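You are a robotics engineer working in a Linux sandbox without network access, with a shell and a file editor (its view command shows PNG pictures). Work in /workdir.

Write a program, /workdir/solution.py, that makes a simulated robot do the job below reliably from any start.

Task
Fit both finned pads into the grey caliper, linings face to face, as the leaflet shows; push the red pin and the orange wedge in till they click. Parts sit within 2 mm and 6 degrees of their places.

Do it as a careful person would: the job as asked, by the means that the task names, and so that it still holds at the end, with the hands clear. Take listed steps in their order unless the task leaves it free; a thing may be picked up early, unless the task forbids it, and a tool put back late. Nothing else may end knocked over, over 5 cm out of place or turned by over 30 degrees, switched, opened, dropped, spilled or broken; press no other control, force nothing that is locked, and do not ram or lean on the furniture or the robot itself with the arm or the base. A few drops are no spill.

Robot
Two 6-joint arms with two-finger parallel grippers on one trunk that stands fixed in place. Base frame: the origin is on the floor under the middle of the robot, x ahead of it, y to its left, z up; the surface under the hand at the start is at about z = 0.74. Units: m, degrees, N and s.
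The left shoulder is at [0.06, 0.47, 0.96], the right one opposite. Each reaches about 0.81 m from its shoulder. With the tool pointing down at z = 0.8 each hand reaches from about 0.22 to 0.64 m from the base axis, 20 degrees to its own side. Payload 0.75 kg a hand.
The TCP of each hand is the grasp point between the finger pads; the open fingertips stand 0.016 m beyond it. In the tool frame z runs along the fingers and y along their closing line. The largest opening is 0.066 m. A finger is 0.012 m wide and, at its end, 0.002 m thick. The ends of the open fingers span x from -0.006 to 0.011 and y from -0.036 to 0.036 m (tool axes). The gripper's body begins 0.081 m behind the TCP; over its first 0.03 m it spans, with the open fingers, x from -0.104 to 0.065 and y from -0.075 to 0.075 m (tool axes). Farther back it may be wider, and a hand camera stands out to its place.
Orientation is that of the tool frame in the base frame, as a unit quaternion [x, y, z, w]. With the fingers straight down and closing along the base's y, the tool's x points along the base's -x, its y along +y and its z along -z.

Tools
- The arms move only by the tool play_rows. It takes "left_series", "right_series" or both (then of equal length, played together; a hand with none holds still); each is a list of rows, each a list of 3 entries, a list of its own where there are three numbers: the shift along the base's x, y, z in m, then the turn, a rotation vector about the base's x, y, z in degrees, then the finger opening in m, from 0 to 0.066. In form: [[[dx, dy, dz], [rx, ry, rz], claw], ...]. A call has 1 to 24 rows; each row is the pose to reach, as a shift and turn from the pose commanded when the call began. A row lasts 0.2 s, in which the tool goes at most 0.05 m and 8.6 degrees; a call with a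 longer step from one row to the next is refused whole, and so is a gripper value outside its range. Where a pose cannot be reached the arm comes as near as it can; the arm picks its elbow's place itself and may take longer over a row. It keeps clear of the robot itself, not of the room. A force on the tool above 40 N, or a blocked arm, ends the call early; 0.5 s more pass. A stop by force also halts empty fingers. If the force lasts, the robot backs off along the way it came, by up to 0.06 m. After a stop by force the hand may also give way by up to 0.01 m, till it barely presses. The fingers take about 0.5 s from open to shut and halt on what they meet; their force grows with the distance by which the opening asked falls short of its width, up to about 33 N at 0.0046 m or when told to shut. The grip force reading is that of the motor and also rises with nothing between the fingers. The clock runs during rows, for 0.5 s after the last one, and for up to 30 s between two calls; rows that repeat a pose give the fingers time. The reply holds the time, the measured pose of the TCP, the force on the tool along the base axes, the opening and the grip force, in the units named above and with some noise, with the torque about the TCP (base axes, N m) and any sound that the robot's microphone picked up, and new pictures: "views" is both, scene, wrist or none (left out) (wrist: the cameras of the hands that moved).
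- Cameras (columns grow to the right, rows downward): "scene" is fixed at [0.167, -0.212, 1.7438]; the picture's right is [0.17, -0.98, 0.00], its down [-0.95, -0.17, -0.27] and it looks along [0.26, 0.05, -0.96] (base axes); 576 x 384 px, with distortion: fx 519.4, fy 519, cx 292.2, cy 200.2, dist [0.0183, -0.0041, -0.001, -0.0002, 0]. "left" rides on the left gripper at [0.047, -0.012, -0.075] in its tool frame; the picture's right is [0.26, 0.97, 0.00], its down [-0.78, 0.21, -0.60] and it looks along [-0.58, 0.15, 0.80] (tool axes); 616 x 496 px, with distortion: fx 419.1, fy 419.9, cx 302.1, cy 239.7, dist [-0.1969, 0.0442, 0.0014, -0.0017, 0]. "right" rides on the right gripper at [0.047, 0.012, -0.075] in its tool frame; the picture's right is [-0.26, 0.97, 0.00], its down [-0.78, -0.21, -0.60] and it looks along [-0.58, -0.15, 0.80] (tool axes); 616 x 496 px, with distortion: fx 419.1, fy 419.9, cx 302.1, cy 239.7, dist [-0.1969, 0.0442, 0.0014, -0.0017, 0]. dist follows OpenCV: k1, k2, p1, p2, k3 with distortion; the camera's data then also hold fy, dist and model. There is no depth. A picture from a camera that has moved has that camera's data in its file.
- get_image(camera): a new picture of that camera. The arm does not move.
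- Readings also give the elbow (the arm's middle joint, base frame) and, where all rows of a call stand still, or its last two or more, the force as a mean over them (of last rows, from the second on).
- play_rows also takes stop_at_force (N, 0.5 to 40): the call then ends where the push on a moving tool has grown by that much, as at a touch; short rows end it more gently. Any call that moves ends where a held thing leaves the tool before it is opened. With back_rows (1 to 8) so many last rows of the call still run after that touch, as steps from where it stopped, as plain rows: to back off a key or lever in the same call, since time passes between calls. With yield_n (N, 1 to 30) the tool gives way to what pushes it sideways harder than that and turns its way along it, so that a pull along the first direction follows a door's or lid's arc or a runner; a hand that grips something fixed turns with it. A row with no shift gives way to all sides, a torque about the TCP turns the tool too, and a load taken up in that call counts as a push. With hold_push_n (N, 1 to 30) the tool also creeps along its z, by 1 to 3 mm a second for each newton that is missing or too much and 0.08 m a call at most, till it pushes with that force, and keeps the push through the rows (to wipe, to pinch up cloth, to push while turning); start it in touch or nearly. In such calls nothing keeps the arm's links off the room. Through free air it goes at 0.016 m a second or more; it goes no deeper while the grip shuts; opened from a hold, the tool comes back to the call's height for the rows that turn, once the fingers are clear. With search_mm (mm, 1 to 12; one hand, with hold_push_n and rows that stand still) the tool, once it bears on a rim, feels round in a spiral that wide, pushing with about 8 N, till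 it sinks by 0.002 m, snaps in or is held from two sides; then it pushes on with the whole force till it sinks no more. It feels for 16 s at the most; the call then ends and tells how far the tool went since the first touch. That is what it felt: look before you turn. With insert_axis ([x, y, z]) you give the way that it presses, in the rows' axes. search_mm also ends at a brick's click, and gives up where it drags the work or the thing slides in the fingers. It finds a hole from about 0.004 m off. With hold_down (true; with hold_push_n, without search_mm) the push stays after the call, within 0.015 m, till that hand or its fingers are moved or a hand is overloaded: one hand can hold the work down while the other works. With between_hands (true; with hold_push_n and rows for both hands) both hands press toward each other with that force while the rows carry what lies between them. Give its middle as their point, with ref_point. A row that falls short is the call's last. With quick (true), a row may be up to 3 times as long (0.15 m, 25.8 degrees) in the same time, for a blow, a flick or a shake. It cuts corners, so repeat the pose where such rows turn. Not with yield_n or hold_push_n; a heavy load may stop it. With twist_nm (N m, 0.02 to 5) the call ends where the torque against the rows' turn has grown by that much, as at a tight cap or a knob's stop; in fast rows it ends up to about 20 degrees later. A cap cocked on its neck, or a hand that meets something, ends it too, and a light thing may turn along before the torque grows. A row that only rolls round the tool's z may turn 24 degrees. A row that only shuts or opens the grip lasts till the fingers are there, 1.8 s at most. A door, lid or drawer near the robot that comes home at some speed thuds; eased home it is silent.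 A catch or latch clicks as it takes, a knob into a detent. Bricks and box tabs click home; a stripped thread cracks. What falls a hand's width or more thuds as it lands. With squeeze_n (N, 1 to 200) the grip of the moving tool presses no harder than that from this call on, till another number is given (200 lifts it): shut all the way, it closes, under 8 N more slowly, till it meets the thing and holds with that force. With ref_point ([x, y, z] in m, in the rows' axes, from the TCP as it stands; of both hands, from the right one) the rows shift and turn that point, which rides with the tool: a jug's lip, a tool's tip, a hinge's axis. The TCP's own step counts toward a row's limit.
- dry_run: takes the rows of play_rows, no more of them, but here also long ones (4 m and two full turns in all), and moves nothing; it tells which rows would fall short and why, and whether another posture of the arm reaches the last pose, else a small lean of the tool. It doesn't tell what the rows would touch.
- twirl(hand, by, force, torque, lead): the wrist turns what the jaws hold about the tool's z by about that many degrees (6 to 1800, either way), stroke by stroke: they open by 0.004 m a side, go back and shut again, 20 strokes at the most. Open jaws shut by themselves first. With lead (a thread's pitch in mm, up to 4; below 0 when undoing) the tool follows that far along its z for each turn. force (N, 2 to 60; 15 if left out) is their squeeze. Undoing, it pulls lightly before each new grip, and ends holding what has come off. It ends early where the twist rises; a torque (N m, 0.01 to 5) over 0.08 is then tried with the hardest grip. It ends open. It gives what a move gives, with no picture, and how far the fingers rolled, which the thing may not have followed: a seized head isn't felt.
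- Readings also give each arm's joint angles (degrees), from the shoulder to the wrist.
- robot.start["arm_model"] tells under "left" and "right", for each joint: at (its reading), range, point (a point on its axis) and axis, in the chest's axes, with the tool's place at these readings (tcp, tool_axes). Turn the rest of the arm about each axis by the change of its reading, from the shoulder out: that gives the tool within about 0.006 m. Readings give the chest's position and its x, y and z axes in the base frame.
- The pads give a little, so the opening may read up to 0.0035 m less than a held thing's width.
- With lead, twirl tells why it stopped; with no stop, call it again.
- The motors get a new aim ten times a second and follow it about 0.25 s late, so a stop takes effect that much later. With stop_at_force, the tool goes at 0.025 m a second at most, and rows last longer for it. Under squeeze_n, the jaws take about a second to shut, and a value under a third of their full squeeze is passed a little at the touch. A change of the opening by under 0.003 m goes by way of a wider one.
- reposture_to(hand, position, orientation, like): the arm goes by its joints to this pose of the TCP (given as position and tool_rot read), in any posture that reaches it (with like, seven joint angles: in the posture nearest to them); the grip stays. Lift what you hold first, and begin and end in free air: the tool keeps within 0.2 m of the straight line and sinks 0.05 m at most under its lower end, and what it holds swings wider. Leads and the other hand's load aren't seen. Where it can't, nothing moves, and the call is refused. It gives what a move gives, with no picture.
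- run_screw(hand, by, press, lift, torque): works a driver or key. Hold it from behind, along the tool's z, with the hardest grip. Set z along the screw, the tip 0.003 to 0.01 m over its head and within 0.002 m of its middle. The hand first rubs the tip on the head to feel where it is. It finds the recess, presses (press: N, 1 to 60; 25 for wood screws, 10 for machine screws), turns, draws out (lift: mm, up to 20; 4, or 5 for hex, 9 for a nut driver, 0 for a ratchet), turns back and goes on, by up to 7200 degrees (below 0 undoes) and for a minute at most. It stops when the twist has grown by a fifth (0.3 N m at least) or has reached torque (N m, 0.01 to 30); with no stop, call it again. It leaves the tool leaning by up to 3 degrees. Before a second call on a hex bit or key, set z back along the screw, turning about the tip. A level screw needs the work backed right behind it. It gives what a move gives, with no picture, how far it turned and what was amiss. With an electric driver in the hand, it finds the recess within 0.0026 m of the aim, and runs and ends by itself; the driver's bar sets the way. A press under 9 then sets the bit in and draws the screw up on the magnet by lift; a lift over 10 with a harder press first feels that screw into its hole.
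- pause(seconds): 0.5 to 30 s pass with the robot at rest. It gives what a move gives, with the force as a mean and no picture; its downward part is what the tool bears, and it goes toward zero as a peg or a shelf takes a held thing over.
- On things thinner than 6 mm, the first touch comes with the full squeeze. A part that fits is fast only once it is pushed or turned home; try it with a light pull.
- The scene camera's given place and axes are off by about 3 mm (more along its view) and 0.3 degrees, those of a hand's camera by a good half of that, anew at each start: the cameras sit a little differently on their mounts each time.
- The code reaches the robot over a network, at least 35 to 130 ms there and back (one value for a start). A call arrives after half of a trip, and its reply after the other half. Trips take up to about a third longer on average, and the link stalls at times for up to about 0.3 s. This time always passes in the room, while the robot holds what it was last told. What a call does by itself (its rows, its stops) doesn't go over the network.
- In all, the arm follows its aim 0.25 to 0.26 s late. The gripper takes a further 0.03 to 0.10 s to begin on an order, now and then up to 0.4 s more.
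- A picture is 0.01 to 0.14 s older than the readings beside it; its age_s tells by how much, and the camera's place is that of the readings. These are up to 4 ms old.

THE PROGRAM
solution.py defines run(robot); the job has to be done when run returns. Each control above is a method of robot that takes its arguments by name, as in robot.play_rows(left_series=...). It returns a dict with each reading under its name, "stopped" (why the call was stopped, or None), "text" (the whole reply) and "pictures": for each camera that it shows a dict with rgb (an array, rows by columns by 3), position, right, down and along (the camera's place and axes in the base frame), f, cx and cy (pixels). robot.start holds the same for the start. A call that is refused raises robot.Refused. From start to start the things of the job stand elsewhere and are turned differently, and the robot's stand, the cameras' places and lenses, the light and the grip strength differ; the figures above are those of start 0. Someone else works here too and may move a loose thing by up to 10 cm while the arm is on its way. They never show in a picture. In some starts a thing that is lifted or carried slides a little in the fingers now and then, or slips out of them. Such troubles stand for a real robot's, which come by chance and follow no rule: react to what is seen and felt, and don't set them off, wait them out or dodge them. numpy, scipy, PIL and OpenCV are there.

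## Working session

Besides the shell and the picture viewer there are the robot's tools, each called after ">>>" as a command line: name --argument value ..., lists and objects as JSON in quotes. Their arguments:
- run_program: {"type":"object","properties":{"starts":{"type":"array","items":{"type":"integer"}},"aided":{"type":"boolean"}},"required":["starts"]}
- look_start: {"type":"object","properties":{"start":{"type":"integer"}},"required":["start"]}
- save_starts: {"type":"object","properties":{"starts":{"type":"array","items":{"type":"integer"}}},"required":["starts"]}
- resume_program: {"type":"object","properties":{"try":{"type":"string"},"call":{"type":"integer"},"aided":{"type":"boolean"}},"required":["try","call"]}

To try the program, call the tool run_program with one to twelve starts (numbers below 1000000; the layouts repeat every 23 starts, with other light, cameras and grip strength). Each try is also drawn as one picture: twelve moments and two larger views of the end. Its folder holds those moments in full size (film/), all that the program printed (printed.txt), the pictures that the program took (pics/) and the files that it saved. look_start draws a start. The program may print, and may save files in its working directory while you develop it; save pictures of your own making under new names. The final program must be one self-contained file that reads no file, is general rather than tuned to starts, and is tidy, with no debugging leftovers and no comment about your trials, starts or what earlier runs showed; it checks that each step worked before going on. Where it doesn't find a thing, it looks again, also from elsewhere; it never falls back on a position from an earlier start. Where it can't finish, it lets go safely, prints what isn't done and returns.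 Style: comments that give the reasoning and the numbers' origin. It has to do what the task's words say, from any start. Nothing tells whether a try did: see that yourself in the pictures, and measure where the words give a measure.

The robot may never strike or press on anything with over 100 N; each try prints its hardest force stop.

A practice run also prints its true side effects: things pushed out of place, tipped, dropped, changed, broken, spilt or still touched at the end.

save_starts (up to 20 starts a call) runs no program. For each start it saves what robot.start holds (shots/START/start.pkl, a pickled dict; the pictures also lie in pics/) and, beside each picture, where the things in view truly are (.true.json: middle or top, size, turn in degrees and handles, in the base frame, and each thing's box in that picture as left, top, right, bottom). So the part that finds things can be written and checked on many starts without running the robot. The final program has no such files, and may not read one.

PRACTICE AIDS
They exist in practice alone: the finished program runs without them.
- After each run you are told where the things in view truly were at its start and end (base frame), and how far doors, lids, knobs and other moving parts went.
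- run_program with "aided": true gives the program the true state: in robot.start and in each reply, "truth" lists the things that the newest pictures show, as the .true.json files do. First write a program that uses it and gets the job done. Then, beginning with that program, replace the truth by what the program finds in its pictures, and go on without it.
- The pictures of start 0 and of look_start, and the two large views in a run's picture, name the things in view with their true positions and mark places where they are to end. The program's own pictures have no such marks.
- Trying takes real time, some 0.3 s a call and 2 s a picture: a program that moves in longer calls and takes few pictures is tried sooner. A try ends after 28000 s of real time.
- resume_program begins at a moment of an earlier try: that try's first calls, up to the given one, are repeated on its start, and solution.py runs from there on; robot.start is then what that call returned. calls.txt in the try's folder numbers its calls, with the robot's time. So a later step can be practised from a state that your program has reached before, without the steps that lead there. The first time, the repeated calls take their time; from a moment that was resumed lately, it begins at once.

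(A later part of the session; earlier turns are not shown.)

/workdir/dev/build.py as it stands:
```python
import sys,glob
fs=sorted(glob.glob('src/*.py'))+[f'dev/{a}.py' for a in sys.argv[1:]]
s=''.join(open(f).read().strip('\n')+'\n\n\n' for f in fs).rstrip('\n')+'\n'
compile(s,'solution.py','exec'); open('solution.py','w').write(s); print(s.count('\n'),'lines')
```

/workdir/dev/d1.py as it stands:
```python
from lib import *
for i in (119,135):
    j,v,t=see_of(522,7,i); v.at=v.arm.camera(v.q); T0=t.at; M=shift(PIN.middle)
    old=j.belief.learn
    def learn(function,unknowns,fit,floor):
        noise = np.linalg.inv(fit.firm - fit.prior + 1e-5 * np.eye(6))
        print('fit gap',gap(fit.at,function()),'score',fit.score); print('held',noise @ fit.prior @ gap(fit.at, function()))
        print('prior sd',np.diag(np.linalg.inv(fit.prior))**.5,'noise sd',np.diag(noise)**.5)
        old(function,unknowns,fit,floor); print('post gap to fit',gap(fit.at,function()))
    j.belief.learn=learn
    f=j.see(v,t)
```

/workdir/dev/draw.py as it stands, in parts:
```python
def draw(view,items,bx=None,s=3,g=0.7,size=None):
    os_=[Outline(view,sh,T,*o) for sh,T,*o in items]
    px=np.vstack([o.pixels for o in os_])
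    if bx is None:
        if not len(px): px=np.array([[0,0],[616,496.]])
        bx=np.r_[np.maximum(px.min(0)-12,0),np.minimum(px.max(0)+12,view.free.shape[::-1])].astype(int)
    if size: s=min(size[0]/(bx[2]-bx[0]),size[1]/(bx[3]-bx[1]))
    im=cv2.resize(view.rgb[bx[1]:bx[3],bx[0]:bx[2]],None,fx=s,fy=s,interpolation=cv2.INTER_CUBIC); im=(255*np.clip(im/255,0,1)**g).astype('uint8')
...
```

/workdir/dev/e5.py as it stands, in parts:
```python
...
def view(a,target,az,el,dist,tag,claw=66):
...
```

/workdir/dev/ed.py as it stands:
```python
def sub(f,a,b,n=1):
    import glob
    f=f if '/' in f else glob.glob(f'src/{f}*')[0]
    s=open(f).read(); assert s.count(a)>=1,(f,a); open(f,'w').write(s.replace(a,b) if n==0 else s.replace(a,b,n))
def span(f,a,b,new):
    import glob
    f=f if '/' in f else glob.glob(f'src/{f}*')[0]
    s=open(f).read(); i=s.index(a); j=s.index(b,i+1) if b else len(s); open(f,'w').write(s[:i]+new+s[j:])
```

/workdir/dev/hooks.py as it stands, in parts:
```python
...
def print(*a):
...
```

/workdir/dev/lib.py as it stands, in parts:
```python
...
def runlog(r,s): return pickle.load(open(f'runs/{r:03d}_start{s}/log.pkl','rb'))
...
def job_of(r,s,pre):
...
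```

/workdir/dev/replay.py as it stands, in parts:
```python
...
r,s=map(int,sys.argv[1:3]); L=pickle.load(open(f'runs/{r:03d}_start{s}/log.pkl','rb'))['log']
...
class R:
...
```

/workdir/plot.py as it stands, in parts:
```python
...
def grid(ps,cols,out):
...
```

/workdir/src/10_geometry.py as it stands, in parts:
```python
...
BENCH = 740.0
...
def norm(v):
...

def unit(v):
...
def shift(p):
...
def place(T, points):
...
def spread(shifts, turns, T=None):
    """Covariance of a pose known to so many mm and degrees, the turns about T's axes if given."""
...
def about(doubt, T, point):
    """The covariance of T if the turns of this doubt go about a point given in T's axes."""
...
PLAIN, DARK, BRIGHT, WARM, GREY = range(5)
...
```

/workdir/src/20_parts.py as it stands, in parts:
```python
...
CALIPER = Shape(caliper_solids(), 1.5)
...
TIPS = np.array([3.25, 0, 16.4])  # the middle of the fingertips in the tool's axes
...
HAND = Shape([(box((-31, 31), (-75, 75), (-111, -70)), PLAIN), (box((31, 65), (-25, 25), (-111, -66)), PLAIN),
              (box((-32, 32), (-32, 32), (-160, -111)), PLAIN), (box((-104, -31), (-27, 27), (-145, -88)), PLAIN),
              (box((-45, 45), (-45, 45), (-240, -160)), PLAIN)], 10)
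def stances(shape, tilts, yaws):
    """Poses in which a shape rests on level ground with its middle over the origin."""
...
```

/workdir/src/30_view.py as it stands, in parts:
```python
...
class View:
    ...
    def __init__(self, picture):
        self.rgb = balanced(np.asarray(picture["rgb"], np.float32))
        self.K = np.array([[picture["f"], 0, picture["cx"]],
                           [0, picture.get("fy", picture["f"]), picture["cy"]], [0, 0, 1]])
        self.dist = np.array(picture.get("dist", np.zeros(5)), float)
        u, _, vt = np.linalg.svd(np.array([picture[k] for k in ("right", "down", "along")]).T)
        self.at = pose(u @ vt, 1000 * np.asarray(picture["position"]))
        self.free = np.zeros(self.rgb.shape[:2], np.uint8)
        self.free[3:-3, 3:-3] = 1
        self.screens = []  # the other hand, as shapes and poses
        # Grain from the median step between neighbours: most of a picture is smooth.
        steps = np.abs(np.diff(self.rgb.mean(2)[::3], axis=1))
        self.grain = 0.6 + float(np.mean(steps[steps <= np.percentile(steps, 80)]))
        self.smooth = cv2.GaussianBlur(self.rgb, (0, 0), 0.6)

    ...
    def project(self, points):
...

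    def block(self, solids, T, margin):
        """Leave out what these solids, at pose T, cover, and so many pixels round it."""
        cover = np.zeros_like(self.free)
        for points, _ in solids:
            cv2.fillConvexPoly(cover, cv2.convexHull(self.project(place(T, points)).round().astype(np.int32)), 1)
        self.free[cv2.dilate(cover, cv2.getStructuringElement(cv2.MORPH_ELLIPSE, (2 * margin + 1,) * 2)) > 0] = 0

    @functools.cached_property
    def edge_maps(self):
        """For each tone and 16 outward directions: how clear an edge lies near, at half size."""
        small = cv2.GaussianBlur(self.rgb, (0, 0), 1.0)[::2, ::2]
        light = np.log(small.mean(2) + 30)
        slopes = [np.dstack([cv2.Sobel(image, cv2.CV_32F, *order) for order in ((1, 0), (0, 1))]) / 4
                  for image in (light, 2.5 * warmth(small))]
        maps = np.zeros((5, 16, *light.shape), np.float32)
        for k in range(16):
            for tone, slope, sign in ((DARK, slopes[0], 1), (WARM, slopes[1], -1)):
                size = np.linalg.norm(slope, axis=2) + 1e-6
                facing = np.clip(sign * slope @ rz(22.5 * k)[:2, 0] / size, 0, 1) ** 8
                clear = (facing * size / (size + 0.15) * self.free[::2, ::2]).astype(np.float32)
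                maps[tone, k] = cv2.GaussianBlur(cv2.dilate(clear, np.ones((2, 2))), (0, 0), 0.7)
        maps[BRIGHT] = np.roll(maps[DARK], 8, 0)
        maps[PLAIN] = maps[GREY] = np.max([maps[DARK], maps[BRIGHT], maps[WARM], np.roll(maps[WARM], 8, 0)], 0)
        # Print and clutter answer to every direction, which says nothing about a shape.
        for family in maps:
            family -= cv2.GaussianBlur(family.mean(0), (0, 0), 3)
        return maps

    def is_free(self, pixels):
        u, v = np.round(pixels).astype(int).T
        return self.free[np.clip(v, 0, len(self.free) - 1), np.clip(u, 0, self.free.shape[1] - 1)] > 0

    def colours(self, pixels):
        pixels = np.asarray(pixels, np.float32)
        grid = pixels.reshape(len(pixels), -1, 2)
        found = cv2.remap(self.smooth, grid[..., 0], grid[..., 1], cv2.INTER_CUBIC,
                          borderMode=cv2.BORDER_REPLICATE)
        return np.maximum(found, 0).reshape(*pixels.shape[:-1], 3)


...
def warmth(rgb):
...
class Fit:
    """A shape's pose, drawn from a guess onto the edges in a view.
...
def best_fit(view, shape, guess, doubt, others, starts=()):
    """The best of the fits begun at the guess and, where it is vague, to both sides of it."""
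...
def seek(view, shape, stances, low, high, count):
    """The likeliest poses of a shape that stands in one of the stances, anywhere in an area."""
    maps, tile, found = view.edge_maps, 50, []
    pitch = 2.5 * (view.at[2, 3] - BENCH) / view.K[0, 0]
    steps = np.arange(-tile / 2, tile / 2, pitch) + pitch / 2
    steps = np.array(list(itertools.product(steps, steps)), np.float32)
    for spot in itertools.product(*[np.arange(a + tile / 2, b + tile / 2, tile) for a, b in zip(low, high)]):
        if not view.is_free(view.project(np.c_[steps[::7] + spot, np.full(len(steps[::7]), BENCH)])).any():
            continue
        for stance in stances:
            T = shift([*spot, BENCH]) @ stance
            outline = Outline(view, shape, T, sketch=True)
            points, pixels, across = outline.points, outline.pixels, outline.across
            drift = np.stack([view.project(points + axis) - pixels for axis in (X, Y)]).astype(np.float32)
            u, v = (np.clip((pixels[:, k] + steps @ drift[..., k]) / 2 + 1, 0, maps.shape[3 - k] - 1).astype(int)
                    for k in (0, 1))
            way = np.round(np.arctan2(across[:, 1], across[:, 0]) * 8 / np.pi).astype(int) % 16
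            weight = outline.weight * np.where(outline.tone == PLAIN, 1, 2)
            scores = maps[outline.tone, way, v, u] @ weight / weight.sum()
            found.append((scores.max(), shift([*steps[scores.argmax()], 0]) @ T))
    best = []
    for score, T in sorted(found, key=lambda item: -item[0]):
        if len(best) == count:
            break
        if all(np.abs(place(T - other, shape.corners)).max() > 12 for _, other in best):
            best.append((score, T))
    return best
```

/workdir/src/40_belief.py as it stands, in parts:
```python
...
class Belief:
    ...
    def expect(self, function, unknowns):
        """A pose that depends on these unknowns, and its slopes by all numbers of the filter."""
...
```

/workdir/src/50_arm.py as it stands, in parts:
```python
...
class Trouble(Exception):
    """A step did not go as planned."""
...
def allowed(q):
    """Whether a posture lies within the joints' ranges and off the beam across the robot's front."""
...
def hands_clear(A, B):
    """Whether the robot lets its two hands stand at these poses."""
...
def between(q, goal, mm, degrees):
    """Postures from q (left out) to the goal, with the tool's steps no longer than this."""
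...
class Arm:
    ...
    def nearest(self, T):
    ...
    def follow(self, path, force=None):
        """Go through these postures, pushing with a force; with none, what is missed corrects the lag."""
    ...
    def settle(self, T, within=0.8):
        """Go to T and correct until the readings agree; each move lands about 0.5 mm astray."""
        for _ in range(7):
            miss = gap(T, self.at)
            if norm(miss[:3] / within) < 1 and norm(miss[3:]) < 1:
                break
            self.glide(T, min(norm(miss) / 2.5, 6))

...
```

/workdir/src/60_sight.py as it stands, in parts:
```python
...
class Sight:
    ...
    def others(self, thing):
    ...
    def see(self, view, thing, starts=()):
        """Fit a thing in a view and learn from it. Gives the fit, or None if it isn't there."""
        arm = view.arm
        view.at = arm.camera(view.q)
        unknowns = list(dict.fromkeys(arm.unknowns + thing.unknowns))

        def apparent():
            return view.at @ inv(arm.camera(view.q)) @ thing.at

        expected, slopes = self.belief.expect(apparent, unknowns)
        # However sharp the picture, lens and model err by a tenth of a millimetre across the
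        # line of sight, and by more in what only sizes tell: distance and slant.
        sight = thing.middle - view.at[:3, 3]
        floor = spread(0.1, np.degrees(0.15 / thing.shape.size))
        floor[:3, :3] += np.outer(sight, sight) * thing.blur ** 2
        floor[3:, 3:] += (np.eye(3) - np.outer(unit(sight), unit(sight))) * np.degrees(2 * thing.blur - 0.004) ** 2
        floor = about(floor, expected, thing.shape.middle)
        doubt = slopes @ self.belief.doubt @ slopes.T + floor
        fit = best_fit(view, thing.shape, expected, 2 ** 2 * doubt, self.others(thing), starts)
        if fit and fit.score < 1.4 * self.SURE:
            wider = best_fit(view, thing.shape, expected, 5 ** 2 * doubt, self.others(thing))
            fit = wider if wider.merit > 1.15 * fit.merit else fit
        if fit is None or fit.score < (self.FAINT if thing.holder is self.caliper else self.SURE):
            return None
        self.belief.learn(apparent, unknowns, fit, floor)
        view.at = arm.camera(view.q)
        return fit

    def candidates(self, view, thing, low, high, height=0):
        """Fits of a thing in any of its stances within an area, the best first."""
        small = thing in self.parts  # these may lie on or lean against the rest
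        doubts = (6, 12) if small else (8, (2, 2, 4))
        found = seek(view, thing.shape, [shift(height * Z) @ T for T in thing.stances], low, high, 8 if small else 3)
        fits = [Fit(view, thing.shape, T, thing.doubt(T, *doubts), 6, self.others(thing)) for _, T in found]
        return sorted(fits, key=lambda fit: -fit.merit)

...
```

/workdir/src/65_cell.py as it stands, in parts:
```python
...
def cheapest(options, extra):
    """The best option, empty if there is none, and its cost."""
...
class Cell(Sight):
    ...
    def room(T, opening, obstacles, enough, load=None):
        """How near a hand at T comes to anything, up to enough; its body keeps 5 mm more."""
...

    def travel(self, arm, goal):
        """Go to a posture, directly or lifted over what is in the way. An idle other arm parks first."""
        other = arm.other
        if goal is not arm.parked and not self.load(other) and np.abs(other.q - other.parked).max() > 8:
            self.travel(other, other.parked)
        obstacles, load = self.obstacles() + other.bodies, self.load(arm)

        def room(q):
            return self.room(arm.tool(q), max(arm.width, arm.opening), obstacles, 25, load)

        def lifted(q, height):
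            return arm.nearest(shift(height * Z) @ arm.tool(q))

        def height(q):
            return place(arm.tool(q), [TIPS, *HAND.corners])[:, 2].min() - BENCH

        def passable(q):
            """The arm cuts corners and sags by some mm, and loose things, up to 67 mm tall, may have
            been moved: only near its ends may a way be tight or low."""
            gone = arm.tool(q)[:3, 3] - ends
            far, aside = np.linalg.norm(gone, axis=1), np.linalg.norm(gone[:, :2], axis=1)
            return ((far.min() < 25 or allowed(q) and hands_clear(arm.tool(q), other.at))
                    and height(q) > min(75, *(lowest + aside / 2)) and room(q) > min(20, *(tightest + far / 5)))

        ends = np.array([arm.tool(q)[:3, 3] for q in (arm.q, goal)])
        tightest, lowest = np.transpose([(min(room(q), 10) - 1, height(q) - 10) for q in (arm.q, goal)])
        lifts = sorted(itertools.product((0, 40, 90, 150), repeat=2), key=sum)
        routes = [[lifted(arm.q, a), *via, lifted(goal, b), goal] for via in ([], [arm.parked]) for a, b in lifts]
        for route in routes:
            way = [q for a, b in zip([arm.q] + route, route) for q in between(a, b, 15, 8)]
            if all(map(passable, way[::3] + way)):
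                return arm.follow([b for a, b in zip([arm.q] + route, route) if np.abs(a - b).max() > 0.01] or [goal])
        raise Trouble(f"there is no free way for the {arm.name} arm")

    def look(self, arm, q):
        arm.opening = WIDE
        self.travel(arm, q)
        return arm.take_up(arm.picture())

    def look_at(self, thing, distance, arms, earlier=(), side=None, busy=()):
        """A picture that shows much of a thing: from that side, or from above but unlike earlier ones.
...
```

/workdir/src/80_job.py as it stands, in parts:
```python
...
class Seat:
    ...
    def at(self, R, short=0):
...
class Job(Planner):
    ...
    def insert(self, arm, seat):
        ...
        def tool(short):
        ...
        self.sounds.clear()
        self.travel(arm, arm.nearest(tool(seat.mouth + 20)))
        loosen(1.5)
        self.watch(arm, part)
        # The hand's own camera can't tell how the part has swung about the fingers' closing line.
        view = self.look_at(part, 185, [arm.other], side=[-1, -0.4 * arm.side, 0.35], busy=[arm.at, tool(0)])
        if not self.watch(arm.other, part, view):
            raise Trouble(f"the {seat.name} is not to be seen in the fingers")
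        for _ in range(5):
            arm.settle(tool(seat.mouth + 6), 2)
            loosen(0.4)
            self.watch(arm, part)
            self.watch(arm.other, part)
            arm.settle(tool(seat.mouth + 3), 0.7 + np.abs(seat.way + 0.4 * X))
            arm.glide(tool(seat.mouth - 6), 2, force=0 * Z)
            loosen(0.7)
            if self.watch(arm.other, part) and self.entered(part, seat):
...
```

```bash
cd /workdir && cat > /tmp/e.py <<'E'
exec(open('dev/ed.py').read())
span('60','''        expected, slopes = self.belief.expect(apparent, unknowns)''','''        fit = best_fit(view''','''        def floor(blur):
            """However sharp the picture, lens and model err by a tenth of a millimetre across the
            line of sight, and by more in what only sizes tell: distance and slant."""
            sight = thing.middle - view.at[:3, 3]
            across = np.eye(3) - np.outer(unit(sight), unit(sight))
            sizes = block_diag(np.outer(sight, sight) * blur ** 2, across * np.degrees(2 * blur - 0.004) ** 2)
            return about(spread(0.1, np.degrees(0.15 / thing.shape.size)) + sizes, expected, thing.shape.middle)

        expected, slopes = self.belief.expect(apparent, unknowns)
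        doubt = slopes @ self.belief.doubt @ slopes.T + floor(min(thing.blur, 0.006))
''')
sub('60','self.belief.learn(apparent, unknowns, fit, floor)','self.belief.learn(apparent, unknowns, fit, floor(thing.blur))')
span('30','''    steps = np.arange(-tile / 2, tile / 2, pitch)''','''        for stance in stances:''','''    grid = np.array(list(itertools.product(np.arange(-tile / 2, tile / 2, pitch) + pitch / 2, repeat=2)), np.float32)
    # Only places near something warm come into question, except for the caliper, which is all but grey.
    leash = np.inf if shape is CALIPER else 8 + min(map(norm, shape.spots[shape.spot_tone == WARM] - shape.middle))
    level = BENCH + place(stances[0], shape.middle)[2]
    for spot in itertools.product(*[np.arange(a + tile / 2, b + tile / 2, tile) for a, b in zip(low, high)]):
        middles = view.project(np.c_[grid + spot, np.full(len(grid), level)])
        steps = grid[view.is_free(middles) & (view.read(view.way_to_warm, middles) * pitch / 2.5 < leash)]
        if not len(steps):
            continue
''')
span('30','    def is_free(self','    def colours(','''    @functools.cached_property
    def way_to_warm(self):
        """How many pixels each pixel lies from a warm one."""
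        return cv2.distanceTransform(np.uint8(warmth(self.smooth) < 0.13), cv2.DIST_L2, 3)

    @staticmethod
    def read(image, pixels):
        u, v = np.round(pixels).astype(int).T
        return image[np.clip(v, 0, len(image) - 1), np.clip(u, 0, image.shape[1] - 1)]

    def is_free(self, pixels):
        return self.read(self.free, pixels) > 0

''')
sub('30','''        self.screens = []  # the other hand, as shapes and poses
''','''        self.screens = []  # the other hand, as shapes and poses
        self.sought = {}  # what earlier searches found in it
''')
sub('60','''        found = seek(view, thing.shape, [shift(height * Z) @ T for T in thing.stances], low, high, 8 if small else 3)
        fits = [Fit(view, thing.shape, T, thing.doubt(T, *doubts), 6, self.others(thing)) for _, T in found]
''','''        key = thing.shape, *low, *high, height
        if key not in view.sought:
            raised = [shift(height * Z) @ T for T in thing.stances]
            view.sought[key] = seek(view, thing.shape, raised, low, high, 8 if small else 3)
        fits = [Fit(view, thing.shape, T, thing.doubt(T, *doubts), 6, self.others(thing)) for _, T in view.sought[key]]
''')
E
python3 /tmp/e.py; python3 dev/d1.py
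cat > dev/d2.py <<'E'
from lib import *
L=runlog(522,7); e=[t for t in L['extra']['travels'] if t['n']==94][0]; j=self=job_of(522,7,e['pre']); arm=j.arms[e['arm']]; goal=e['goal']
print(arm.q,goal,arm.at[:3,3],arm.tool(goal)[:3,3])
obstacles, load = self.obstacles() + arm.other.bodies, self.load(arm)
lifted=lambda q,h: arm.nearest(shift(h * Z) @ arm.tool(q))
route=[lifted(arm.q,150),lifted(goal,150),goal]
for q in [q for a, b in zip([arm.q] + route, route) for q in between(a, b, 15, 8)][::2]: print(q.round(),arm.tool(q)[:3,3].round(),allowed(q),round(self.room(arm.tool(q), arm.width, obstacles, 25, load),1),round(place(arm.tool(q), [TIPS, *HAND.corners])[:, 2].min() - BENCH))
E
python3 dev/d2.py
```

```text
fit gap [-0.5   0.53  0.44 -0.49 -0.04  0.32] score 0.4831078623235399
held [ -3.69   1.91   0.78   0.01 -20.78  -0.59]
prior sd [2.28 1.72 1.79 4.79 0.93 2.93] noise sd [ 5.32  2.67  1.15  1.12 29.61  4.85]
post gap to fit [-0.53  0.27  0.26 -0.26 -0.04  0.24]
fit gap [ 0.47  1.31  1.08 -4.12 -0.14  1.67] score 0.3731727131280019
held [ -2.45   1.73   0.47   1.76 -25.32   6.08]
prior sd [2.32 1.81 1.8  4.8  0.96 3.28] noise sd [ 6.74  3.45  1.44  2.35 31.51  8.89]
post gap to fit [ 0.22  0.58  0.55 -1.22 -0.1   1.07]
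[ -41.18   33.84   95.53    1.39   49.23 -111.92] [-63.69  49.72  64.57  -0.39  63.11  24.42] [405.81 181.37 786.74] [307.01 -15.94 784.63]
[ -41.   33.   95.    1.   51. -112.] [407. 180. 800.] True 16.2 43
[ -41.   30.   93.    1.   55. -112.] [410. 178. 827.] True 13.9 70
[ -41.   28.   91.    1.   60. -112.] [411. 177. 854.] True 25 97
[ -41.   25.   89.    1.   64. -112.] [411. 177. 881.] True 25 125
[ -41.   23.   88.    1.   68. -112.] [409. 179. 909.] True 25 153
[ -41.   20.   86.    1.   72. -112.] [406. 181. 937.] True 25 180
[-43.  22.  83.   1.  73. -98.] [402. 160. 938.] True 25 181
[-46.  24.  79.   1.  75. -85.] [397. 139. 938.] True 25 182
[-48.  27.  76.   1.  76. -71.] [391. 118. 939.] True 25 182
[-50.  29.  72.   1.  77. -57.] [383.  97. 939.] True 25 183
[-52.  31.  69.   1.  79. -44.] [373.  76. 939.] True 25 182
[-55.  33.  66.   0.  80. -30.] [363.  57. 939.] True 25 182
[-57.  35.  62.   0.  81. -17.] [351.  37. 938.] True 25 181
[-59.  37.  59.   0.  82.  -3.] [337.  19. 937.] True 25 181
[-61.  39.  55.  -0.  84.  10.] [323.   1. 936.] True 25 179
[-64.  41.  52.  -0.  85.  24.] [307. -16. 935.] True 25 178
[-64.  42.  54.  -0.  81.  24.] [309. -19. 907.] True 25 151
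[-64.  44.  57.  -0.  77.  24.] [309. -21. 879.] True 25 123
[-64.  46.  59.  -0.  73.  24.] [310. -21. 852.] True 25 96
[-64.  47.  61.  -0.  69.  24.] [309. -20. 825.] True 25 68
[-64.  49.  63.  -0.  65.  24.] [308. -18. 798.] True 25 41
```

```bash
cd /workdir && cat > /tmp/e.py <<'E'
exec(open('dev/ed.py').read())
span('65','    def travel(self','    def look(self','''    def travel(self, arm, goal):
        """Go to a posture, directly or round what is in the way. An idle other arm parks first."""
        other = arm.other
        if goal is not arm.parked and not self.load(other) and np.abs(other.q - other.parked).max() > 8:
            self.travel(other, other.parked)
        route = self.route(arm, goal)
        if not route:
            raise Trouble(f"there is no free way for the {arm.name} arm")
        arm.follow([np.array(b) for a, b in zip(route, route[1:]) if a != b] or [goal])

    def route(self, arm, goal):
        """Postures from the present one to the goal: out of the one place, across, and into the other."""
        obstacles, load = self.obstacles() + arm.other.bodies, self.load(arm)

        def room(q):
            return self.room(arm.tool(q), max(arm.width, arm.opening), obstacles, 20, load)

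        def height(q):
            return place(arm.tool(q), [TIPS, *HAND.corners])[:, 2].min() - BENCH

        def shortfall(q):
            """The arm cuts corners and sags by some mm, and loose things, up to 67 mm tall, may have
            been moved: only near its ends should a way be tight or low."""
            gone = arm.tool(q)[:3, 3] - ends
            far, aside, free = np.linalg.norm(gone, axis=1), np.linalg.norm(gone[:, :2], axis=1), room(q)
            refused = far.min() > 25 and not (allowed(q) and hands_clear(arm.tool(q), arm.other.at))
            if refused or free < min(6, *(tightest + far / 20)):
                return np.inf
            return max(min(20, *(tightest + far / 5)) - free, (min(75, *(lowest + aside / 2)) - height(q)) / 4, 0)

        @functools.cache
        def risk(a, b):
            way, worst = between(np.array(a), np.array(b), 15, 8), 0
            for q in way[::3] + way[1::3] + way[2::3]:
                if worst < np.inf:
                    worst = max(worst, shortfall(q))
            return worst

        def risks(*route):
            legs = list(zip(route, route[1:]))
            outer = risk(*legs[0]) + risk(*legs[-1])
            return outer if outer == np.inf else 20 * (outer + sum(risk(*leg) for leg in legs[1:-1]))

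        def exits(q):
            T = arm.tool(q)
            steps = [up * Z for up in (40, 90, 150)]
            steps += [70 * way + up * Z for way in (-T[:3, 2], -X, Y, -Y) for up in (20, 90)]
            return [tuple(q)] + [tuple(arm.nearest(shift(step) @ T)) for step in steps]

        ends = np.array([arm.tool(q)[:3, 3] for q in (arm.q, goal)])
        tightest, lowest = np.transpose([(min(room(q), 10) - 1, height(q) - 10) for q in (arm.q, goal)])
        routes = [(tuple(arm.q), out, *via, back, tuple(goal))
                  for out, via, back in itertools.product(exits(arm.q), ([], [tuple(arm.parked)]), exits(goal))]
        return cheapest([(sum(map(norm, np.diff(route, axis=0))), *route) for route in routes], risks)[0]

''')
E
python3 /tmp/e.py; python3 dev/build.py hooks; time python3 dev/replay.py 22 22; tail -n3 runs/522_start22/trace.txt; python3 -c "
import pstats; p=pstats.Stats('/tmp/prof'); p.strip_dirs().sort_stats('cumtime').print_stats('seek|find_board|find_loose|calibrate|route|leaflet|look_at')" | grep -v '^$' | cut -c1-120
cat > dev/d2.py <<'E'
from lib import *
for s,n in((7,94),(22,103)):
  L=runlog(522,s); e=[t for t in L['extra']['travels'] if t['n']==n][0]; j=self=job_of(522,s,e['pre']); arm=j.arms[e['arm']]; goal=e['goal']
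  t0=time.time(); r=j.route(arm,goal); print([arm.tool(np.array(q))[:3,3].round() for q in r],time.time()-t0)
  obstacles, load = self.obstacles() + arm.other.bodies, self.load(arm)
  print([round(self.room(arm.tool(q), arm.width, obstacles, 25, load)) for a,b in zip(r,r[1:]) for q in between(np.array(a),np.array(b),15,8)])
E
python3 dev/d2.py
```

```text
1945 lines
diverged at 55
[51 156s] insert left first pad
[52 157s]   see #25 l pad 0.60 n279 [-0.1  0.2 -0.2 -0.3 -0.3 -0.1]
[54 167s] end; cpu 88s
Wed Dec 23 07:17:40 2026    /tmp/prof
         35486490 function calls (35485546 primitive calls) in 88.085 seconds
   Ordered by: cumulative time
   List reduced from 576 to 7 due to restriction <'seek|find_board|find_loose|calibrate|route|leaflet|look_at'>
   ncalls  tottime  percall  cumtime  percall filename:lineno(function)
       40   10.888    0.272   58.352    1.459 solution.py:570(seek)
        2    0.000    0.000   40.124   20.062 solution.py:1311(find_loose)
        2    0.000    0.000   24.241   12.120 solution.py:1293(find_board)
        1    0.000    0.000    8.264    8.264 solution.py:1264(calibrate)
        1    0.214    0.214    5.062    5.062 solution.py:1038(find_leaflet)
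       10    0.137    0.014    3.465    0.346 solution.py:1170(look_at)
       21    0.019    0.001    1.070    0.051 solution.py:1120(route)
[array([406., 181., 787.]), array([336., 181., 877.]), array([307., -16., 785.]), array([307., -16., 785.])] 1.7818818092346191
[25, 25, 25, 25, 25, 25, 25, 25, 25, 25, 25, 25, 25, 25, 25, 25, 25, 25, 25, 25, 25, 25, 25, 25, 25, 25, 25, 23, 23]
real	1m29.613s
user	1m29.140s
sys	0m0.500s
Traceback (most recent call last):
  File "/workdir/dev/d2.py", line 3, in <module>
    L=runlog(522,s); e=[t for t in L['extra']['travels'] if t['n']==n][0]; j=self=job_of(522,s,e['pre']); arm=j.arms[e['arm']]; goal=e['goal']
                       ~~~~~~~~~~~~~~~~~~~~~~~~~~~~~~~~~~~~~~~~~~~~~~~^^^
IndexError: list index out of range
```

```bash
cd /workdir && cat > /tmp/e.py <<'E'
exec(open('dev/ed.py').read())
sub('80','for _ in range(5):','for _ in range(7):')
E
python3 /tmp/e.py; python3 dev/build.py hooks; cat > dev/sum.sh <<'E'
#!/bin/bash
# sum.sh RUN : one line of events per start
for d in runs/$(printf %03d $1)_start*; do echo -n "${d#*start}: "; awk '
/ survey/{printf "SURVEY "} / plan /{printf "%s%s ", ($0~/left/?"l":"r"), ($0~/relay/?"R":"")} / lay_down/{printf "lay "} / insert /{printf "<%s> ", $NF; pend=0}
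/ push .* [0-9]*N miss/{p=$0} /entered False/{f++; if(f%2)printf "x"} / press /{printf "press "} /STOPPED/{printf "STOP "} /heard/{printf "%s ", substr($NF,1,4)} /NOT SEEN/{printf "?%s ",$6}
/Trouble/{printf "T%s] ", $1} /end; cpu/{printf "| %s %s\n",$2,$NF}' $d/trace.txt; done
E
bash dev/sum.sh 22
```

```text
1945 lines
10: SURVEY ?caliper l <pad> xlR lay r <pad> r <pin> press snap r <wedge> snap pop' press snap | 628s] 346s
13: SURVEY l <pad> lR lay r <pad> T[111] xlay r <pad> r <pin> press snap l <wedge> snap | 600s] 366s
22: SURVEY ?pad l <pad> x?pad lR lay T[103] lay T[105] lay T[107] T[113] SURVEY lR lay T[151] | 406s] 537s
7: SURVEY l <pad> lR lay T[94] lay lR lay r <pad> xxxr <pin> xxpress snap r <wedge> snap | 732s] 373s
```

>>> run_program --starts '[45,23,25,39,41,32,35,40]'

```text
start 45: the program ran to its end; ended at 553 s after 234 calls; force stops 0; side effects: none; picture: runs/023_start45/film.png
truly, at the start (base frame, m): finned pad middle [0.364, 0.289, 0.743], turned -8.0 degrees; finned pad middle [0.521, 0.193, 0.743], turned -46.0 degrees; pad pin middle [0.362, -0.026, 0.766], turned 12.0 degrees; transport wedge middle [0.432, -0.033, 0.779], turned -92.0 degrees; pin board middle [0.397, -0.031, 0.754], turned -92.0 degrees; chain box middle [0.375, -0.18, 0.754], turned -2.0 degrees; cleat box middle [0.36, -0.26, 0.753], turned 3.0 degrees; pad board middle [0.45, 0.265, 0.752], turned -90.0 degrees; address label middle [0.54, -0.24, 0.815], turned -90.0 degrees; sealant bottle middle [0.335, -0.335, 0.777], turned -90.0 degrees; bar end stopper middle [0.4, 0.492, 0.768], turned -90.0 degrees; rim tape roll middle [0.42, -0.335, 0.753], turned -90.0 degrees; label feeder middle [0.566, -0.24, 0.777], turned -90.0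 degrees; lock collar middle [0.4, 0.553, 0.772], turned 2.0 degrees
truly, at the end (base frame, m): finned pad middle [0.5, 0.123, 0.834], turned -90.0 degrees; finned pad middle [0.5, 0.137, 0.834], turned 90.0 degrees; pad pin middle [0.5, 0.123, 0.837], turned 0.0 degrees; transport wedge middle [0.5, 0.13, 0.847], turned -90.0 degrees; sealant bottle middle [0.335, -0.335, 0.777], turned -90.0 degrees; cleat box middle [0.36, -0.26, 0.753], turned 3.0 degrees; rim tape roll middle [0.42, -0.335, 0.753], turned -90.0 degrees; shipping carton left bottom flap middle [0.378, -0.485, 0.748], turned to 0.0 degrees (shut 90.0, open 0.0); chain box middle [0.375, -0.18, 0.754], turned -2.0 degrees; pad board middle [0.45, 0.265, 0.752], turned -90.0 degrees; address label middle [0.54, -0.24, 0.815], turned -90.0 degrees; shipping carton front bottom flap middle [0.374, -0.515, 0.742], turned to 0.0 degrees (shut 90.0, open 0.0); shipping carton left wall middle [0.465, -0.485, 0.748], turned to 2.0 degrees (shut 90.0, open 0.0); shipping carton middle [0.465, -0.515, 0.742], turned -90.0 degrees; label feeder middle [0.566, -0.24, 0.777], turned -90.0 degrees; right grip rest middle [0.4, 0.61, 0.756], turned -90.0 degrees
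truly, parts that move: shipping carton left bottom flap turns from 90 (shut) to 0 (open) degrees: 0 at the start, 0 to 0 on the way, 0 at the end; shipping carton front bottom flap turns from 90 (shut) to 0 (open) degrees: 0 at the start, 0 to 0 on the way, 0 at the end; shipping carton left wall turns from 90 (shut) to 0 (open) degrees: 2 at the start, 2 to 2 on the way, 2 at the end; shipping carton left top flap turns from 90 (shut) to 0 (open) degrees: 0 at the start, 0 to 0 on the way, 0 at the end; shipping carton front top flap turns from 90 (shut) to 0 (open) degrees: 0 at the start, 0 to 0 on the way, 0 at the end; shipping carton back bottom flap turns from 90 (shut) to 0 (open) degrees: 0 at the start, 0 to 0 on the way, 0 at the end
Both pads, the pin and the wedge are fitted.

start 23: the program ran to its end; ended at 573 s after 243 calls; force stops 0; side effects: none; picture: runs/023_start23/film.png
truly, at the start (base frame, m): finned pad middle [0.412, -0.123, 0.743], turned -56.0 degrees; finned pad middle [0.401, -0.014, 0.749], turned 179.0 degrees; pad pin middle [0.407, -0.224, 0.766], turned -5.0 degrees; transport wedge middle [0.471, -0.252, 0.779], turned -109.0 degrees; pad board middle [0.342, -0.01, 0.752], turned -91.0 degrees; bar end stopper middle [0.4, 0.292, 0.768], turned -90.0 degrees; chain box middle [0.375, -0.38, 0.754], turned -2.0 degrees; pin board middle [0.439, -0.239, 0.754], turned -109.0 degrees; brake leaflet middle [0.689, -0.052, 0.873], turned -95.0 degrees; address label middle [0.54, -0.44, 0.815], turned -90.0 degrees; cleat box middle [0.36, -0.46, 0.753], turned 3.0 degrees; lock collar middle [0.4, 0.353, 0.772], turned 2.0 degrees; sealant bottle middle [0.335, -0.535, 0.777], turned -90.0 degrees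; label feeder middle [0.566, -0.44, 0.777], turned -90.0 degrees
truly, at the end (base frame, m): finned pad middle [0.5, -0.063, 0.834], turned 90.0 degrees; finned pad middle [0.5, -0.077, 0.834], turned -90.0 degrees; pad pin middle [0.5, -0.077, 0.837], turned 0.0 degrees; transport wedge middle [0.5, -0.07, 0.847], turned -90.0 degrees; lock collar middle [0.4, 0.353, 0.772], turned 2.0 degrees; bar end stopper middle [0.4, 0.292, 0.768], turned -90.0 degrees; chain box middle [0.375, -0.38, 0.754], turned -2.0 degrees; flanged grip middle [0.4, 0.447, 0.772], turned -3.0 degrees; right grip rest middle [0.4, 0.41, 0.756], turned -90.0 degrees; cleat box middle [0.36, -0.46, 0.753], turned 3.0 degrees; sealant bottle middle [0.335, -0.535, 0.777], turned -90.0 degrees; pin board middle [0.438, -0.239, 0.754], turned -109.0 degrees; address label middle [0.54, -0.44, 0.815], turned -90.0 degrees; rim tape roll middle [0.42, -0.535, 0.753], turned -90.0 degrees; label feeder middle [0.566, -0.44, 0.777], turned -90.0 degrees; pad board middle [0.342, -0.01, 0.752], turned -91.0 degrees
truly, parts that move: shipping carton left bottom flap turns from 90 (shut) to 0 (open) degrees: 0 at the start, 0 to 0 on the way, 0 at the end
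Both pads, the pin and the wedge are fitted.

start 25: the program ran to its end; ended at 594 s after 270 calls; force stops 0; side effects: none; picture: runs/023_start25/film.png
truly, at the start (base frame, m): finned pad middle [0.312, 0.078, 0.743], turned -24.0 degrees; finned pad middle [0.401, 0.208, 0.751], turned -118.0 degrees; pad pin middle [0.389, -0.174, 0.766], turned -22.0 degrees; transport wedge middle [0.443, -0.219, 0.779], turned -126.0 degrees; pad board middle [0.39, 0.14, 0.752], turned -81.0 degrees; bar end stopper middle [0.35, 0.342, 0.768], turned -90.0 degrees; pin board middle [0.416, -0.198, 0.754], turned -126.0 degrees; chain box middle [0.325, -0.33, 0.754], turned -2.0 degrees; address label middle [0.49, -0.39, 0.815], turned -90.0 degrees; brake leaflet middle [0.66, 0.051, 0.873], turned -83.0 degrees; lock collar middle [0.35, 0.404, 0.772], turned 2.0 degrees; cleat box middle [0.31, -0.41, 0.753], turned 3.0 degrees; label feeder middle [0.516, -0.39, 0.777], turned -90.0 degrees; sealant bottle middle [0.285, -0.485, 0.777], turned -90.0 degrees
truly, at the end (base frame, m): finned pad middle [0.45, -0.027, 0.834], turned -90.0 degrees; finned pad middle [0.45, -0.013, 0.835], turned 90.0 degrees; pad pin middle [0.45, -0.028, 0.837], turned -1.0 degrees; transport wedge middle [0.45, -0.02, 0.847], turned -90.0 degrees; bar end stopper middle [0.35, 0.342, 0.768], turned -90.0 degrees; lock collar middle [0.35, 0.404, 0.772], turned 2.0 degrees; chain box middle [0.325, -0.33, 0.754], turned -2.0 degrees; cleat box middle [0.31, -0.41, 0.753], turned 3.0 degrees; address label middle [0.49, -0.39, 0.815], turned -90.0 degrees; sealant bottle middle [0.285, -0.485, 0.777], turned -90.0 degrees; flanged grip middle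 [0.35, 0.497, 0.772], turned -3.0 degrees; right grip rest middle [0.35, 0.46, 0.756], turned -90.0 degrees; rim tape roll middle [0.37, -0.485, 0.753], turned -90.0 degrees; pin board middle [0.417, -0.197, 0.754], turned -126.0 degrees; label feeder middle [0.516, -0.39, 0.777], turned -90.0 degrees; pad board middle [0.389, 0.141, 0.752], turned -80.0 degrees
truly, parts that move: shipping carton left bottom flap turns from 90 (shut) to 0 (open) degrees: 0 at the start, 0 to 0 on the way, 0 at the end; shipping carton left wall turns from 90 (shut) to 0 (open) degrees: 2 at the start, 2 to 2 on the way, 2 at the end; shipping carton front bottom flap turns from 90 (shut) to 0 (open) degrees: 0 at the start, 0 to 0 on the way, 0 at the end; shipping carton left top flap turns from 90 (shut) to 0 (open) degrees: 0 at the start, 0 to 0 on the way, 0 at the end
Both pads, the pin and the wedge are fitted.

start 39: the program ran to its end; ended at 1085 s after 457 calls; force stops 0; side effects: none; picture: runs/023_start39/film.png
truly, at the start (base frame, m): finned pad middle [0.386, -0.058, 0.743], turned 130.0 degrees; finned pad middle [0.565, -0.248, 0.743], turned -143.0 degrees; pad pin middle [0.43, -0.228, 0.766], turned -14.0 degrees; transport wedge middle [0.49, -0.264, 0.779], turned -118.0 degrees; pin board middle [0.459, -0.247, 0.754], turned -118.0 degrees; chain box middle [0.375, -0.43, 0.754], turned -2.0 degrees; pad board middle [0.45, 0.015, 0.752], turned -90.0 degrees; address label middle [0.54, -0.49, 0.815], turned -90.0 degrees; cleat box middle [0.36, -0.51, 0.753], turned 3.0 degrees; bar end stopper middle [0.4, 0.242, 0.768], turned -90.0 degrees; label feeder middle [0.566, -0.49, 0.777], turned -90.0 degrees; sealant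 bottle middle [0.335, -0.585, 0.777], turned -90.0 degrees; rim tape roll middle [0.42, -0.585, 0.753], turned -90.0 degrees; lock collar middle [0.4, 0.303, 0.772], turned 2.0 degrees; brake leaflet middle [0.714, -0.127, 0.873], turned -89.0 degrees
truly, at the end (base frame, m): finned pad middle [0.5, -0.127, 0.834], turned -90.0 degrees; finned pad middle [0.5, -0.113, 0.834], turned 90.0 degrees; pad pin middle [0.5, -0.127, 0.837], turned -1.0 degrees; transport wedge middle [0.5, -0.12, 0.847], turned -90.0 degrees; lock collar middle [0.4, 0.303, 0.772], turned 2.0 degrees; flanged grip middle [0.4, 0.397, 0.772], turned -3.0 degrees; bar end stopper middle [0.4, 0.242, 0.768], turned -90.0 degrees; chain box middle [0.375, -0.43, 0.754], turned -2.0 degrees; right grip rest middle [0.4, 0.36, 0.756], turned -90.0 degrees; cleat box middle [0.36, -0.51, 0.753], turned 3.0 degrees; pin board middle [0.461, -0.245, 0.754], turned -117.0 degrees; address label middle [0.54, -0.49, 0.815], turned -90.0 degrees; sealant bottle middle [0.335, -0.585, 0.777], turned -90.0 degrees; rim tape roll middle [0.42, -0.585, 0.753], turned -90.0 degrees; label feeder middle [0.566, -0.49, 0.777], turned -90.0 degrees
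Trouble: the left arm does not reach [ 502. -113.  881.].
Trouble: the left arm does not reach [ 503. -113.  884.].
Trouble: the right arm met a resistance.
Trouble: the right hand does not hold the pad.
Trouble: the left arm does not reach [503. -98. 883.].
Trouble: the left arm met a resistance.
Trouble: the left hand does not hold the pad.
Trouble: the wedge is not to be seen in the fingers.
Trouble: there is nowhere to lay the wedge down.
Trouble: the wedge is not to be found.
Both pads, the pin and the wedge are fitted.

start 41: the program ran to its end; ended at 726 s after 295 calls; force stops 0; side effects: none; picture: runs/023_start41/film.png
truly, at the start (base frame, m): finned pad middle [0.332, -0.14, 0.743], turned -167.0 degrees; finned pad middle [0.388, -0.024, 0.75], turned 137.0 degrees; pad pin middle [0.335, -0.299, 0.766], turned 27.0 degrees; transport wedge middle [0.404, -0.287, 0.779], turned -77.0 degrees; pad board middle [0.354, 0.034, 0.752], turned -82.0 degrees; bar end stopper middle [0.35, 0.242, 0.768], turned -90.0 degrees; address label middle [0.49, -0.49, 0.815], turned -90.0 degrees; chain box middle [0.325, -0.43, 0.754], turned -2.0 degrees; pin board middle [0.37, -0.294, 0.754], turned -77.0 degrees; cleat box middle [0.31, -0.51, 0.753], turned 3.0 degrees; lock collar middle [0.35, 0.303, 0.772], turned 2.0 degrees; sealant bottle middle [0.285, -0.585, 0.777], turned -90.0 degrees; label feeder middle [0.516, -0.49, 0.777], turned -90.0 degrees; brake leaflet middle [0.631, -0.182, 0.873], turned -101.0 degrees; rim tape roll middle [0.37, -0.585, 0.753], turned -90.0 degrees
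truly, at the end (base frame, m): finned pad middle [0.45, -0.127, 0.835], turned -90.0 degrees; finned pad middle [0.45, -0.113, 0.834], turned 90.0 degrees; pad pin middle [0.45, -0.127, 0.836], turned 1.0 degrees; transport wedge middle [0.45, -0.12, 0.847], turned 91.0 degrees; lock collar middle [0.35, 0.303, 0.772], turned 2.0 degrees; flanged grip middle [0.35, 0.397, 0.772], turned -3.0 degrees; bar end stopper middle [0.35, 0.242, 0.768], turned -90.0 degrees; right grip rest middle [0.35, 0.36, 0.756], turned -90.0 degrees; chain box middle [0.325, -0.43, 0.754], turned -2.0 degrees; pin board middle [0.37, -0.294, 0.754], turned -77.0 degrees; address label middle [0.49, -0.49, 0.815], turned -90.0 degrees; cleat box middle [0.31, -0.51, 0.753], turned 3.0 degrees; sealant bottle middle [0.285, -0.585, 0.777], turned -90.0 degrees; label feeder middle [0.516, -0.49, 0.777], turned -90.0 degrees; rim tape roll middle [0.37, -0.585, 0.753], turned -90.0 degrees; brake leaflet middle [0.631, -0.182, 0.873], turned -101.0 degrees
Trouble: the wedge is not to be found.
Trouble: the wedge is not to be seen in the fingers.
Trouble: there is nowhere to lay the wedge down.
Both pads, the pin and the wedge are fitted.

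start 32: the program ran to its end; ended at 504 s after 221 calls; force stops 0; side effects: none; picture: runs/023_start32/film.png
truly, at the start (base frame, m): finned pad middle [0.304, 0.25, 0.75], turned -53.0 degrees; finned pad middle [0.433, 0.015, 0.743], turned -64.0 degrees; pad pin middle [0.339, -0.063, 0.766], turned -10.0 degrees; transport wedge middle [0.401, -0.095, 0.779], turned -114.0 degrees; pin board middle [0.369, -0.08, 0.754], turned -114.0 degrees; chain box middle [0.325, -0.23, 0.754], turned -2.0 degrees; address label middle [0.49, -0.29, 0.815], turned -90.0 degrees; cleat box middle [0.31, -0.31, 0.753], turned 3.0 degrees; label feeder middle [0.516, -0.29, 0.777], turned -90.0 degrees; pad board middle [0.336, 0.206, 0.752], turned -125.0 degrees; brake leaflet middle [0.675, 0.024, 0.873], turned -91.0 degrees; sealant bottle middle [0.285, -0.385, 0.777], turned -90.0 degrees; rim tape roll middle [0.37, -0.385, 0.753], turned -90.0 degrees; bar end stopper middle [0.35, 0.442, 0.768], turned -90.0 degrees
truly, at the end (base frame, m): finned pad middle [0.45, 0.073, 0.834], turned -90.0 degrees; finned pad middle [0.45, 0.087, 0.835], turned 90.0 degrees; pad pin middle [0.45, 0.073, 0.837], turned 0.0 degrees; transport wedge middle [0.45, 0.08, 0.847], turned -90.0 degrees; sealant bottle middle [0.285, -0.385, 0.777], turned -90.0 degrees; cleat box middle [0.31, -0.31, 0.753], turned 3.0 degrees; bar end stopper middle [0.35, 0.442, 0.768], turned -90.0 degrees; rim tape roll middle [0.37, -0.385, 0.753], turned -90.0 degrees; address label middle [0.49, -0.29, 0.815], turned -90.0 degrees; chain box middle [0.325, -0.23, 0.754], turned -2.0 degrees; lock collar middle [0.35, 0.503, 0.772], turned 2.0 degrees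; pad board middle [0.336, 0.205, 0.752], turned -125.0 degrees; label feeder middle [0.516, -0.29, 0.777], turned -90.0 degrees; shipping carton left bottom flap middle [0.328, -0.535, 0.748], turned to 0.0 degrees (shut 90.0, open 0.0); shipping carton left wall middle [0.415, -0.535, 0.748], turned to 2.0 degrees (shut 90.0, open 0.0); right grip rest middle [0.35, 0.56, 0.756], turned -90.0 degrees
truly, parts that move: shipping carton left bottom flap turns from 90 (shut) to 0 (open) degrees: 0 at the start, 0 to 0 on the way, 0 at the end; shipping carton left wall turns from 90 (shut) to 0 (open) degrees: 2 at the start, 2 to 2 on the way, 2 at the end; shipping carton left top flap turns from 90 (shut) to 0 (open) degrees: 0 at the start, 0 to 0 on the way, 0 at the end; shipping carton front bottom flap turns from 90 (shut) to 0 (open) degrees: 0 at the start, 0 to 0 on the way, 0 at the end
Both pads, the pin and the wedge are fitted.

start 35: the program ran to its end; ended at 545 s after 227 calls; force stops 0; side effects: none; picture: runs/023_start35/film.png
truly, at the start (base frame, m): finned pad middle [0.335, 0.207, 0.749], turned -22.0 degrees; finned pad middle [0.466, 0.156, 0.743], turned -96.0 degrees; pad pin middle [0.31, -0.186, 0.766], turned 38.0 degrees; transport wedge middle [0.376, -0.161, 0.779], turned -66.0 degrees; pin board middle [0.343, -0.175, 0.754], turned -66.0 degrees; address label middle [0.49, -0.39, 0.815], turned -90.0 degrees; chain box middle [0.325, -0.33, 0.754], turned -2.0 degrees; pad board middle [0.38, 0.155, 0.752], turned -88.0 degrees; label feeder middle [0.516, -0.39, 0.777], turned -90.0 degrees; cleat box middle [0.31, -0.41, 0.753], turned 3.0 degrees; bar end stopper middle [0.35, 0.342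, 0.768], turned -90.0 degrees; rim tape roll middle [0.37, -0.485, 0.753], turned -90.0 degrees; lock collar middle [0.35, 0.404, 0.772], turned 2.0 degrees; brake leaflet middle [0.649, 0.085, 0.873], turned -84.0 degrees; right grip rest middle [0.35, 0.46, 0.756], turned -90.0 degrees
truly, at the end (base frame, m): finned pad middle [0.45, -0.013, 0.834], turned 90.0 degrees; finned pad middle [0.45, -0.027, 0.834], turned -90.0 degrees; pad pin middle [0.45, -0.027, 0.837], turned 0.0 degrees; transport wedge middle [0.45, -0.02, 0.847], turned 91.0 degrees; bar end stopper middle [0.35, 0.342, 0.768], turned -90.0 degrees; lock collar middle [0.35, 0.404, 0.772], turned 2.0 degrees; chain box middle [0.325, -0.33, 0.754], turned -2.0 degrees; cleat box middle [0.31, -0.41, 0.753], turned 3.0 degrees; address label middle [0.49, -0.39, 0.815], turned -90.0 degrees; sealant bottle middle [0.285, -0.485, 0.777], turned -90.0 degrees; flanged grip middle [0.35, 0.497, 0.772], turned -3.0 degrees; right grip rest middle [0.35, 0.46, 0.756], turned -90.0 degrees; rim tape roll middle [0.37, -0.485, 0.753], turned -90.0 degrees; pin board middle [0.343, -0.174, 0.754], turned -66.0 degrees; label feeder middle [0.516, -0.39, 0.777], turned -90.0 degrees; pad board middle [0.38, 0.155, 0.752], turned -88.0 degrees
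truly, parts that move: shipping carton left wall turns from 90 (shut) to 0 (open) degrees: 2 at the start, 2 to 2 on the way, 2 at the end; shipping carton left bottom flap turns from 90 (shut) to 0 (open) degrees: 0 at the start, 0 to 0 on the way, 0 at the end
Both pads, the pin and the wedge are fitted.

start 40: the program ran to its end; ended at 535 s after 231 calls; force stops 0; side effects: none; picture: runs/023_start40/film.png
truly, at the start (base frame, m): finned pad middle [0.469, 0.155, 0.743], turned 149.0 degrees; finned pad middle [0.456, -0.157, 0.743], turned -68.0 degrees; pad pin middle [0.329, -0.028, 0.766], turned 12.0 degrees; transport wedge middle [0.399, -0.035, 0.779], turned -92.0 degrees; pad board middle [0.399, 0.215, 0.752], turned -90.0 degrees; chain box middle [0.325, -0.23, 0.754], turned -2.0 degrees; pin board middle [0.364, -0.033, 0.754], turned -92.0 degrees; address label middle [0.49, -0.29, 0.815], turned -90.0 degrees; cleat box middle [0.31, -0.31, 0.753], turned 3.0 degrees; label feeder middle [0.516, -0.29, 0.777], turned -90.0 degrees; sealant bottle middle [0.285, -0.385, 0.777], turned -90.0 degrees; brake leaflet middle [0.641, 0.212, 0.873], turned -78.0 degrees; rim tape roll middle [0.37, -0.385, 0.753], turned -90.0 degrees; bar end stopper middle [0.35, 0.442, 0.768], turned -90.0 degrees; lock collar middle [0.35, 0.503, 0.772], turned 2.0 degrees
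truly, at the end (base frame, m): finned pad middle [0.45, 0.073, 0.834], turned -90.0 degrees; finned pad middle [0.45, 0.087, 0.834], turned 90.0 degrees; pad pin middle [0.45, 0.073, 0.836], turned 1.0 degrees; transport wedge middle [0.45, 0.08, 0.847], turned -90.0 degrees; sealant bottle middle [0.285, -0.385, 0.777], turned -90.0 degrees; cleat box middle [0.31, -0.31, 0.753], turned 3.0 degrees; bar end stopper middle [0.35, 0.442, 0.768], turned -90.0 degrees; rim tape roll middle [0.37, -0.385, 0.753], turned -90.0 degrees; address label middle [0.49, -0.29, 0.815], turned -90.0 degrees; chain box middle [0.325, -0.23, 0.754], turned -2.0 degrees; lock collar middle [0.35, 0.503, 0.772], turned 2.0 degrees; pad board middle [0.399, 0.215, 0.752], turned -90.0 degrees; label feeder middle [0.516, -0.29, 0.777], turned -90.0 degrees; shipping carton left bottom flap middle [0.328, -0.535, 0.748], turned to 0.0 degrees (shut 90.0, open 0.0); shipping carton left wall middle [0.415, -0.535, 0.748], turned to 2.0 degrees (shut 90.0, open 0.0); right grip rest middle [0.35, 0.56, 0.756], turned -90.0 degrees
truly, parts that move: shipping carton left bottom flap turns from 90 (shut) to 0 (open) degrees: 0 at the start, 0 to 0 on the way, 0 at the end; shipping carton left wall turns from 90 (shut) to 0 (open) degrees: 2 at the start, 2 to 2 on the way, 2 at the end; shipping carton front bottom flap turns from 90 (shut) to 0 (open) degrees: 0 at the start, 0 to 0 on the way, 0 at the end; shipping carton left top flap turns from 90 (shut) to 0 (open) degrees: 0 at the start, 0 to 0 on the way, 0 at the end
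Both pads, the pin and the wedge are fitted.
```

```bash
cd /workdir; bash dev/sum.sh 23
```

```text
23: SURVEY rR lay l <pad> xr <pad> r <pin> snap r <wedge> snap | 573s] 146s
25: SURVEY l <pad> lR lay r <pad> xxxxr <pin> snap r <wedge> snap | 594s] 138s
32: SURVEY l <pad> xr <pad> r <pin> snap r <wedge> snap | 504s] 130s
35: SURVEY l <pad> lR lay r <pad> r <pin> snap r <wedge> snap pop' press snap | 545s] 130s
39: SURVEY l <pad> xT[73] xT[73] T[73] rR lay T[96] T[97] ?pad SURVEY rR lay ?pad l <pad> xxxxxT[233] xlay l T[266] T[267] SURVEY l <pad> xr <pin> snap r <wedge> ?wedge T[423] lay T[425] lay T[427] thud T[435] press snap | 1085s] 314s
40: SURVEY ?pad l <pad> r <pad> xr <pin> press snap r <wedge> snap | 535s] 137s
41: SURVEY rR lay l <pad> xxr <pad> r <pin> snap T[216] SURVEY r <wedge> ?wedge T[256] xlay T[258] lay T[260] T[268] press snap | 726s] 215s
45: SURVEY l <pad> lR lay r <pad> r <pin> press snap l <wedge> snap | 553s] 124s
```

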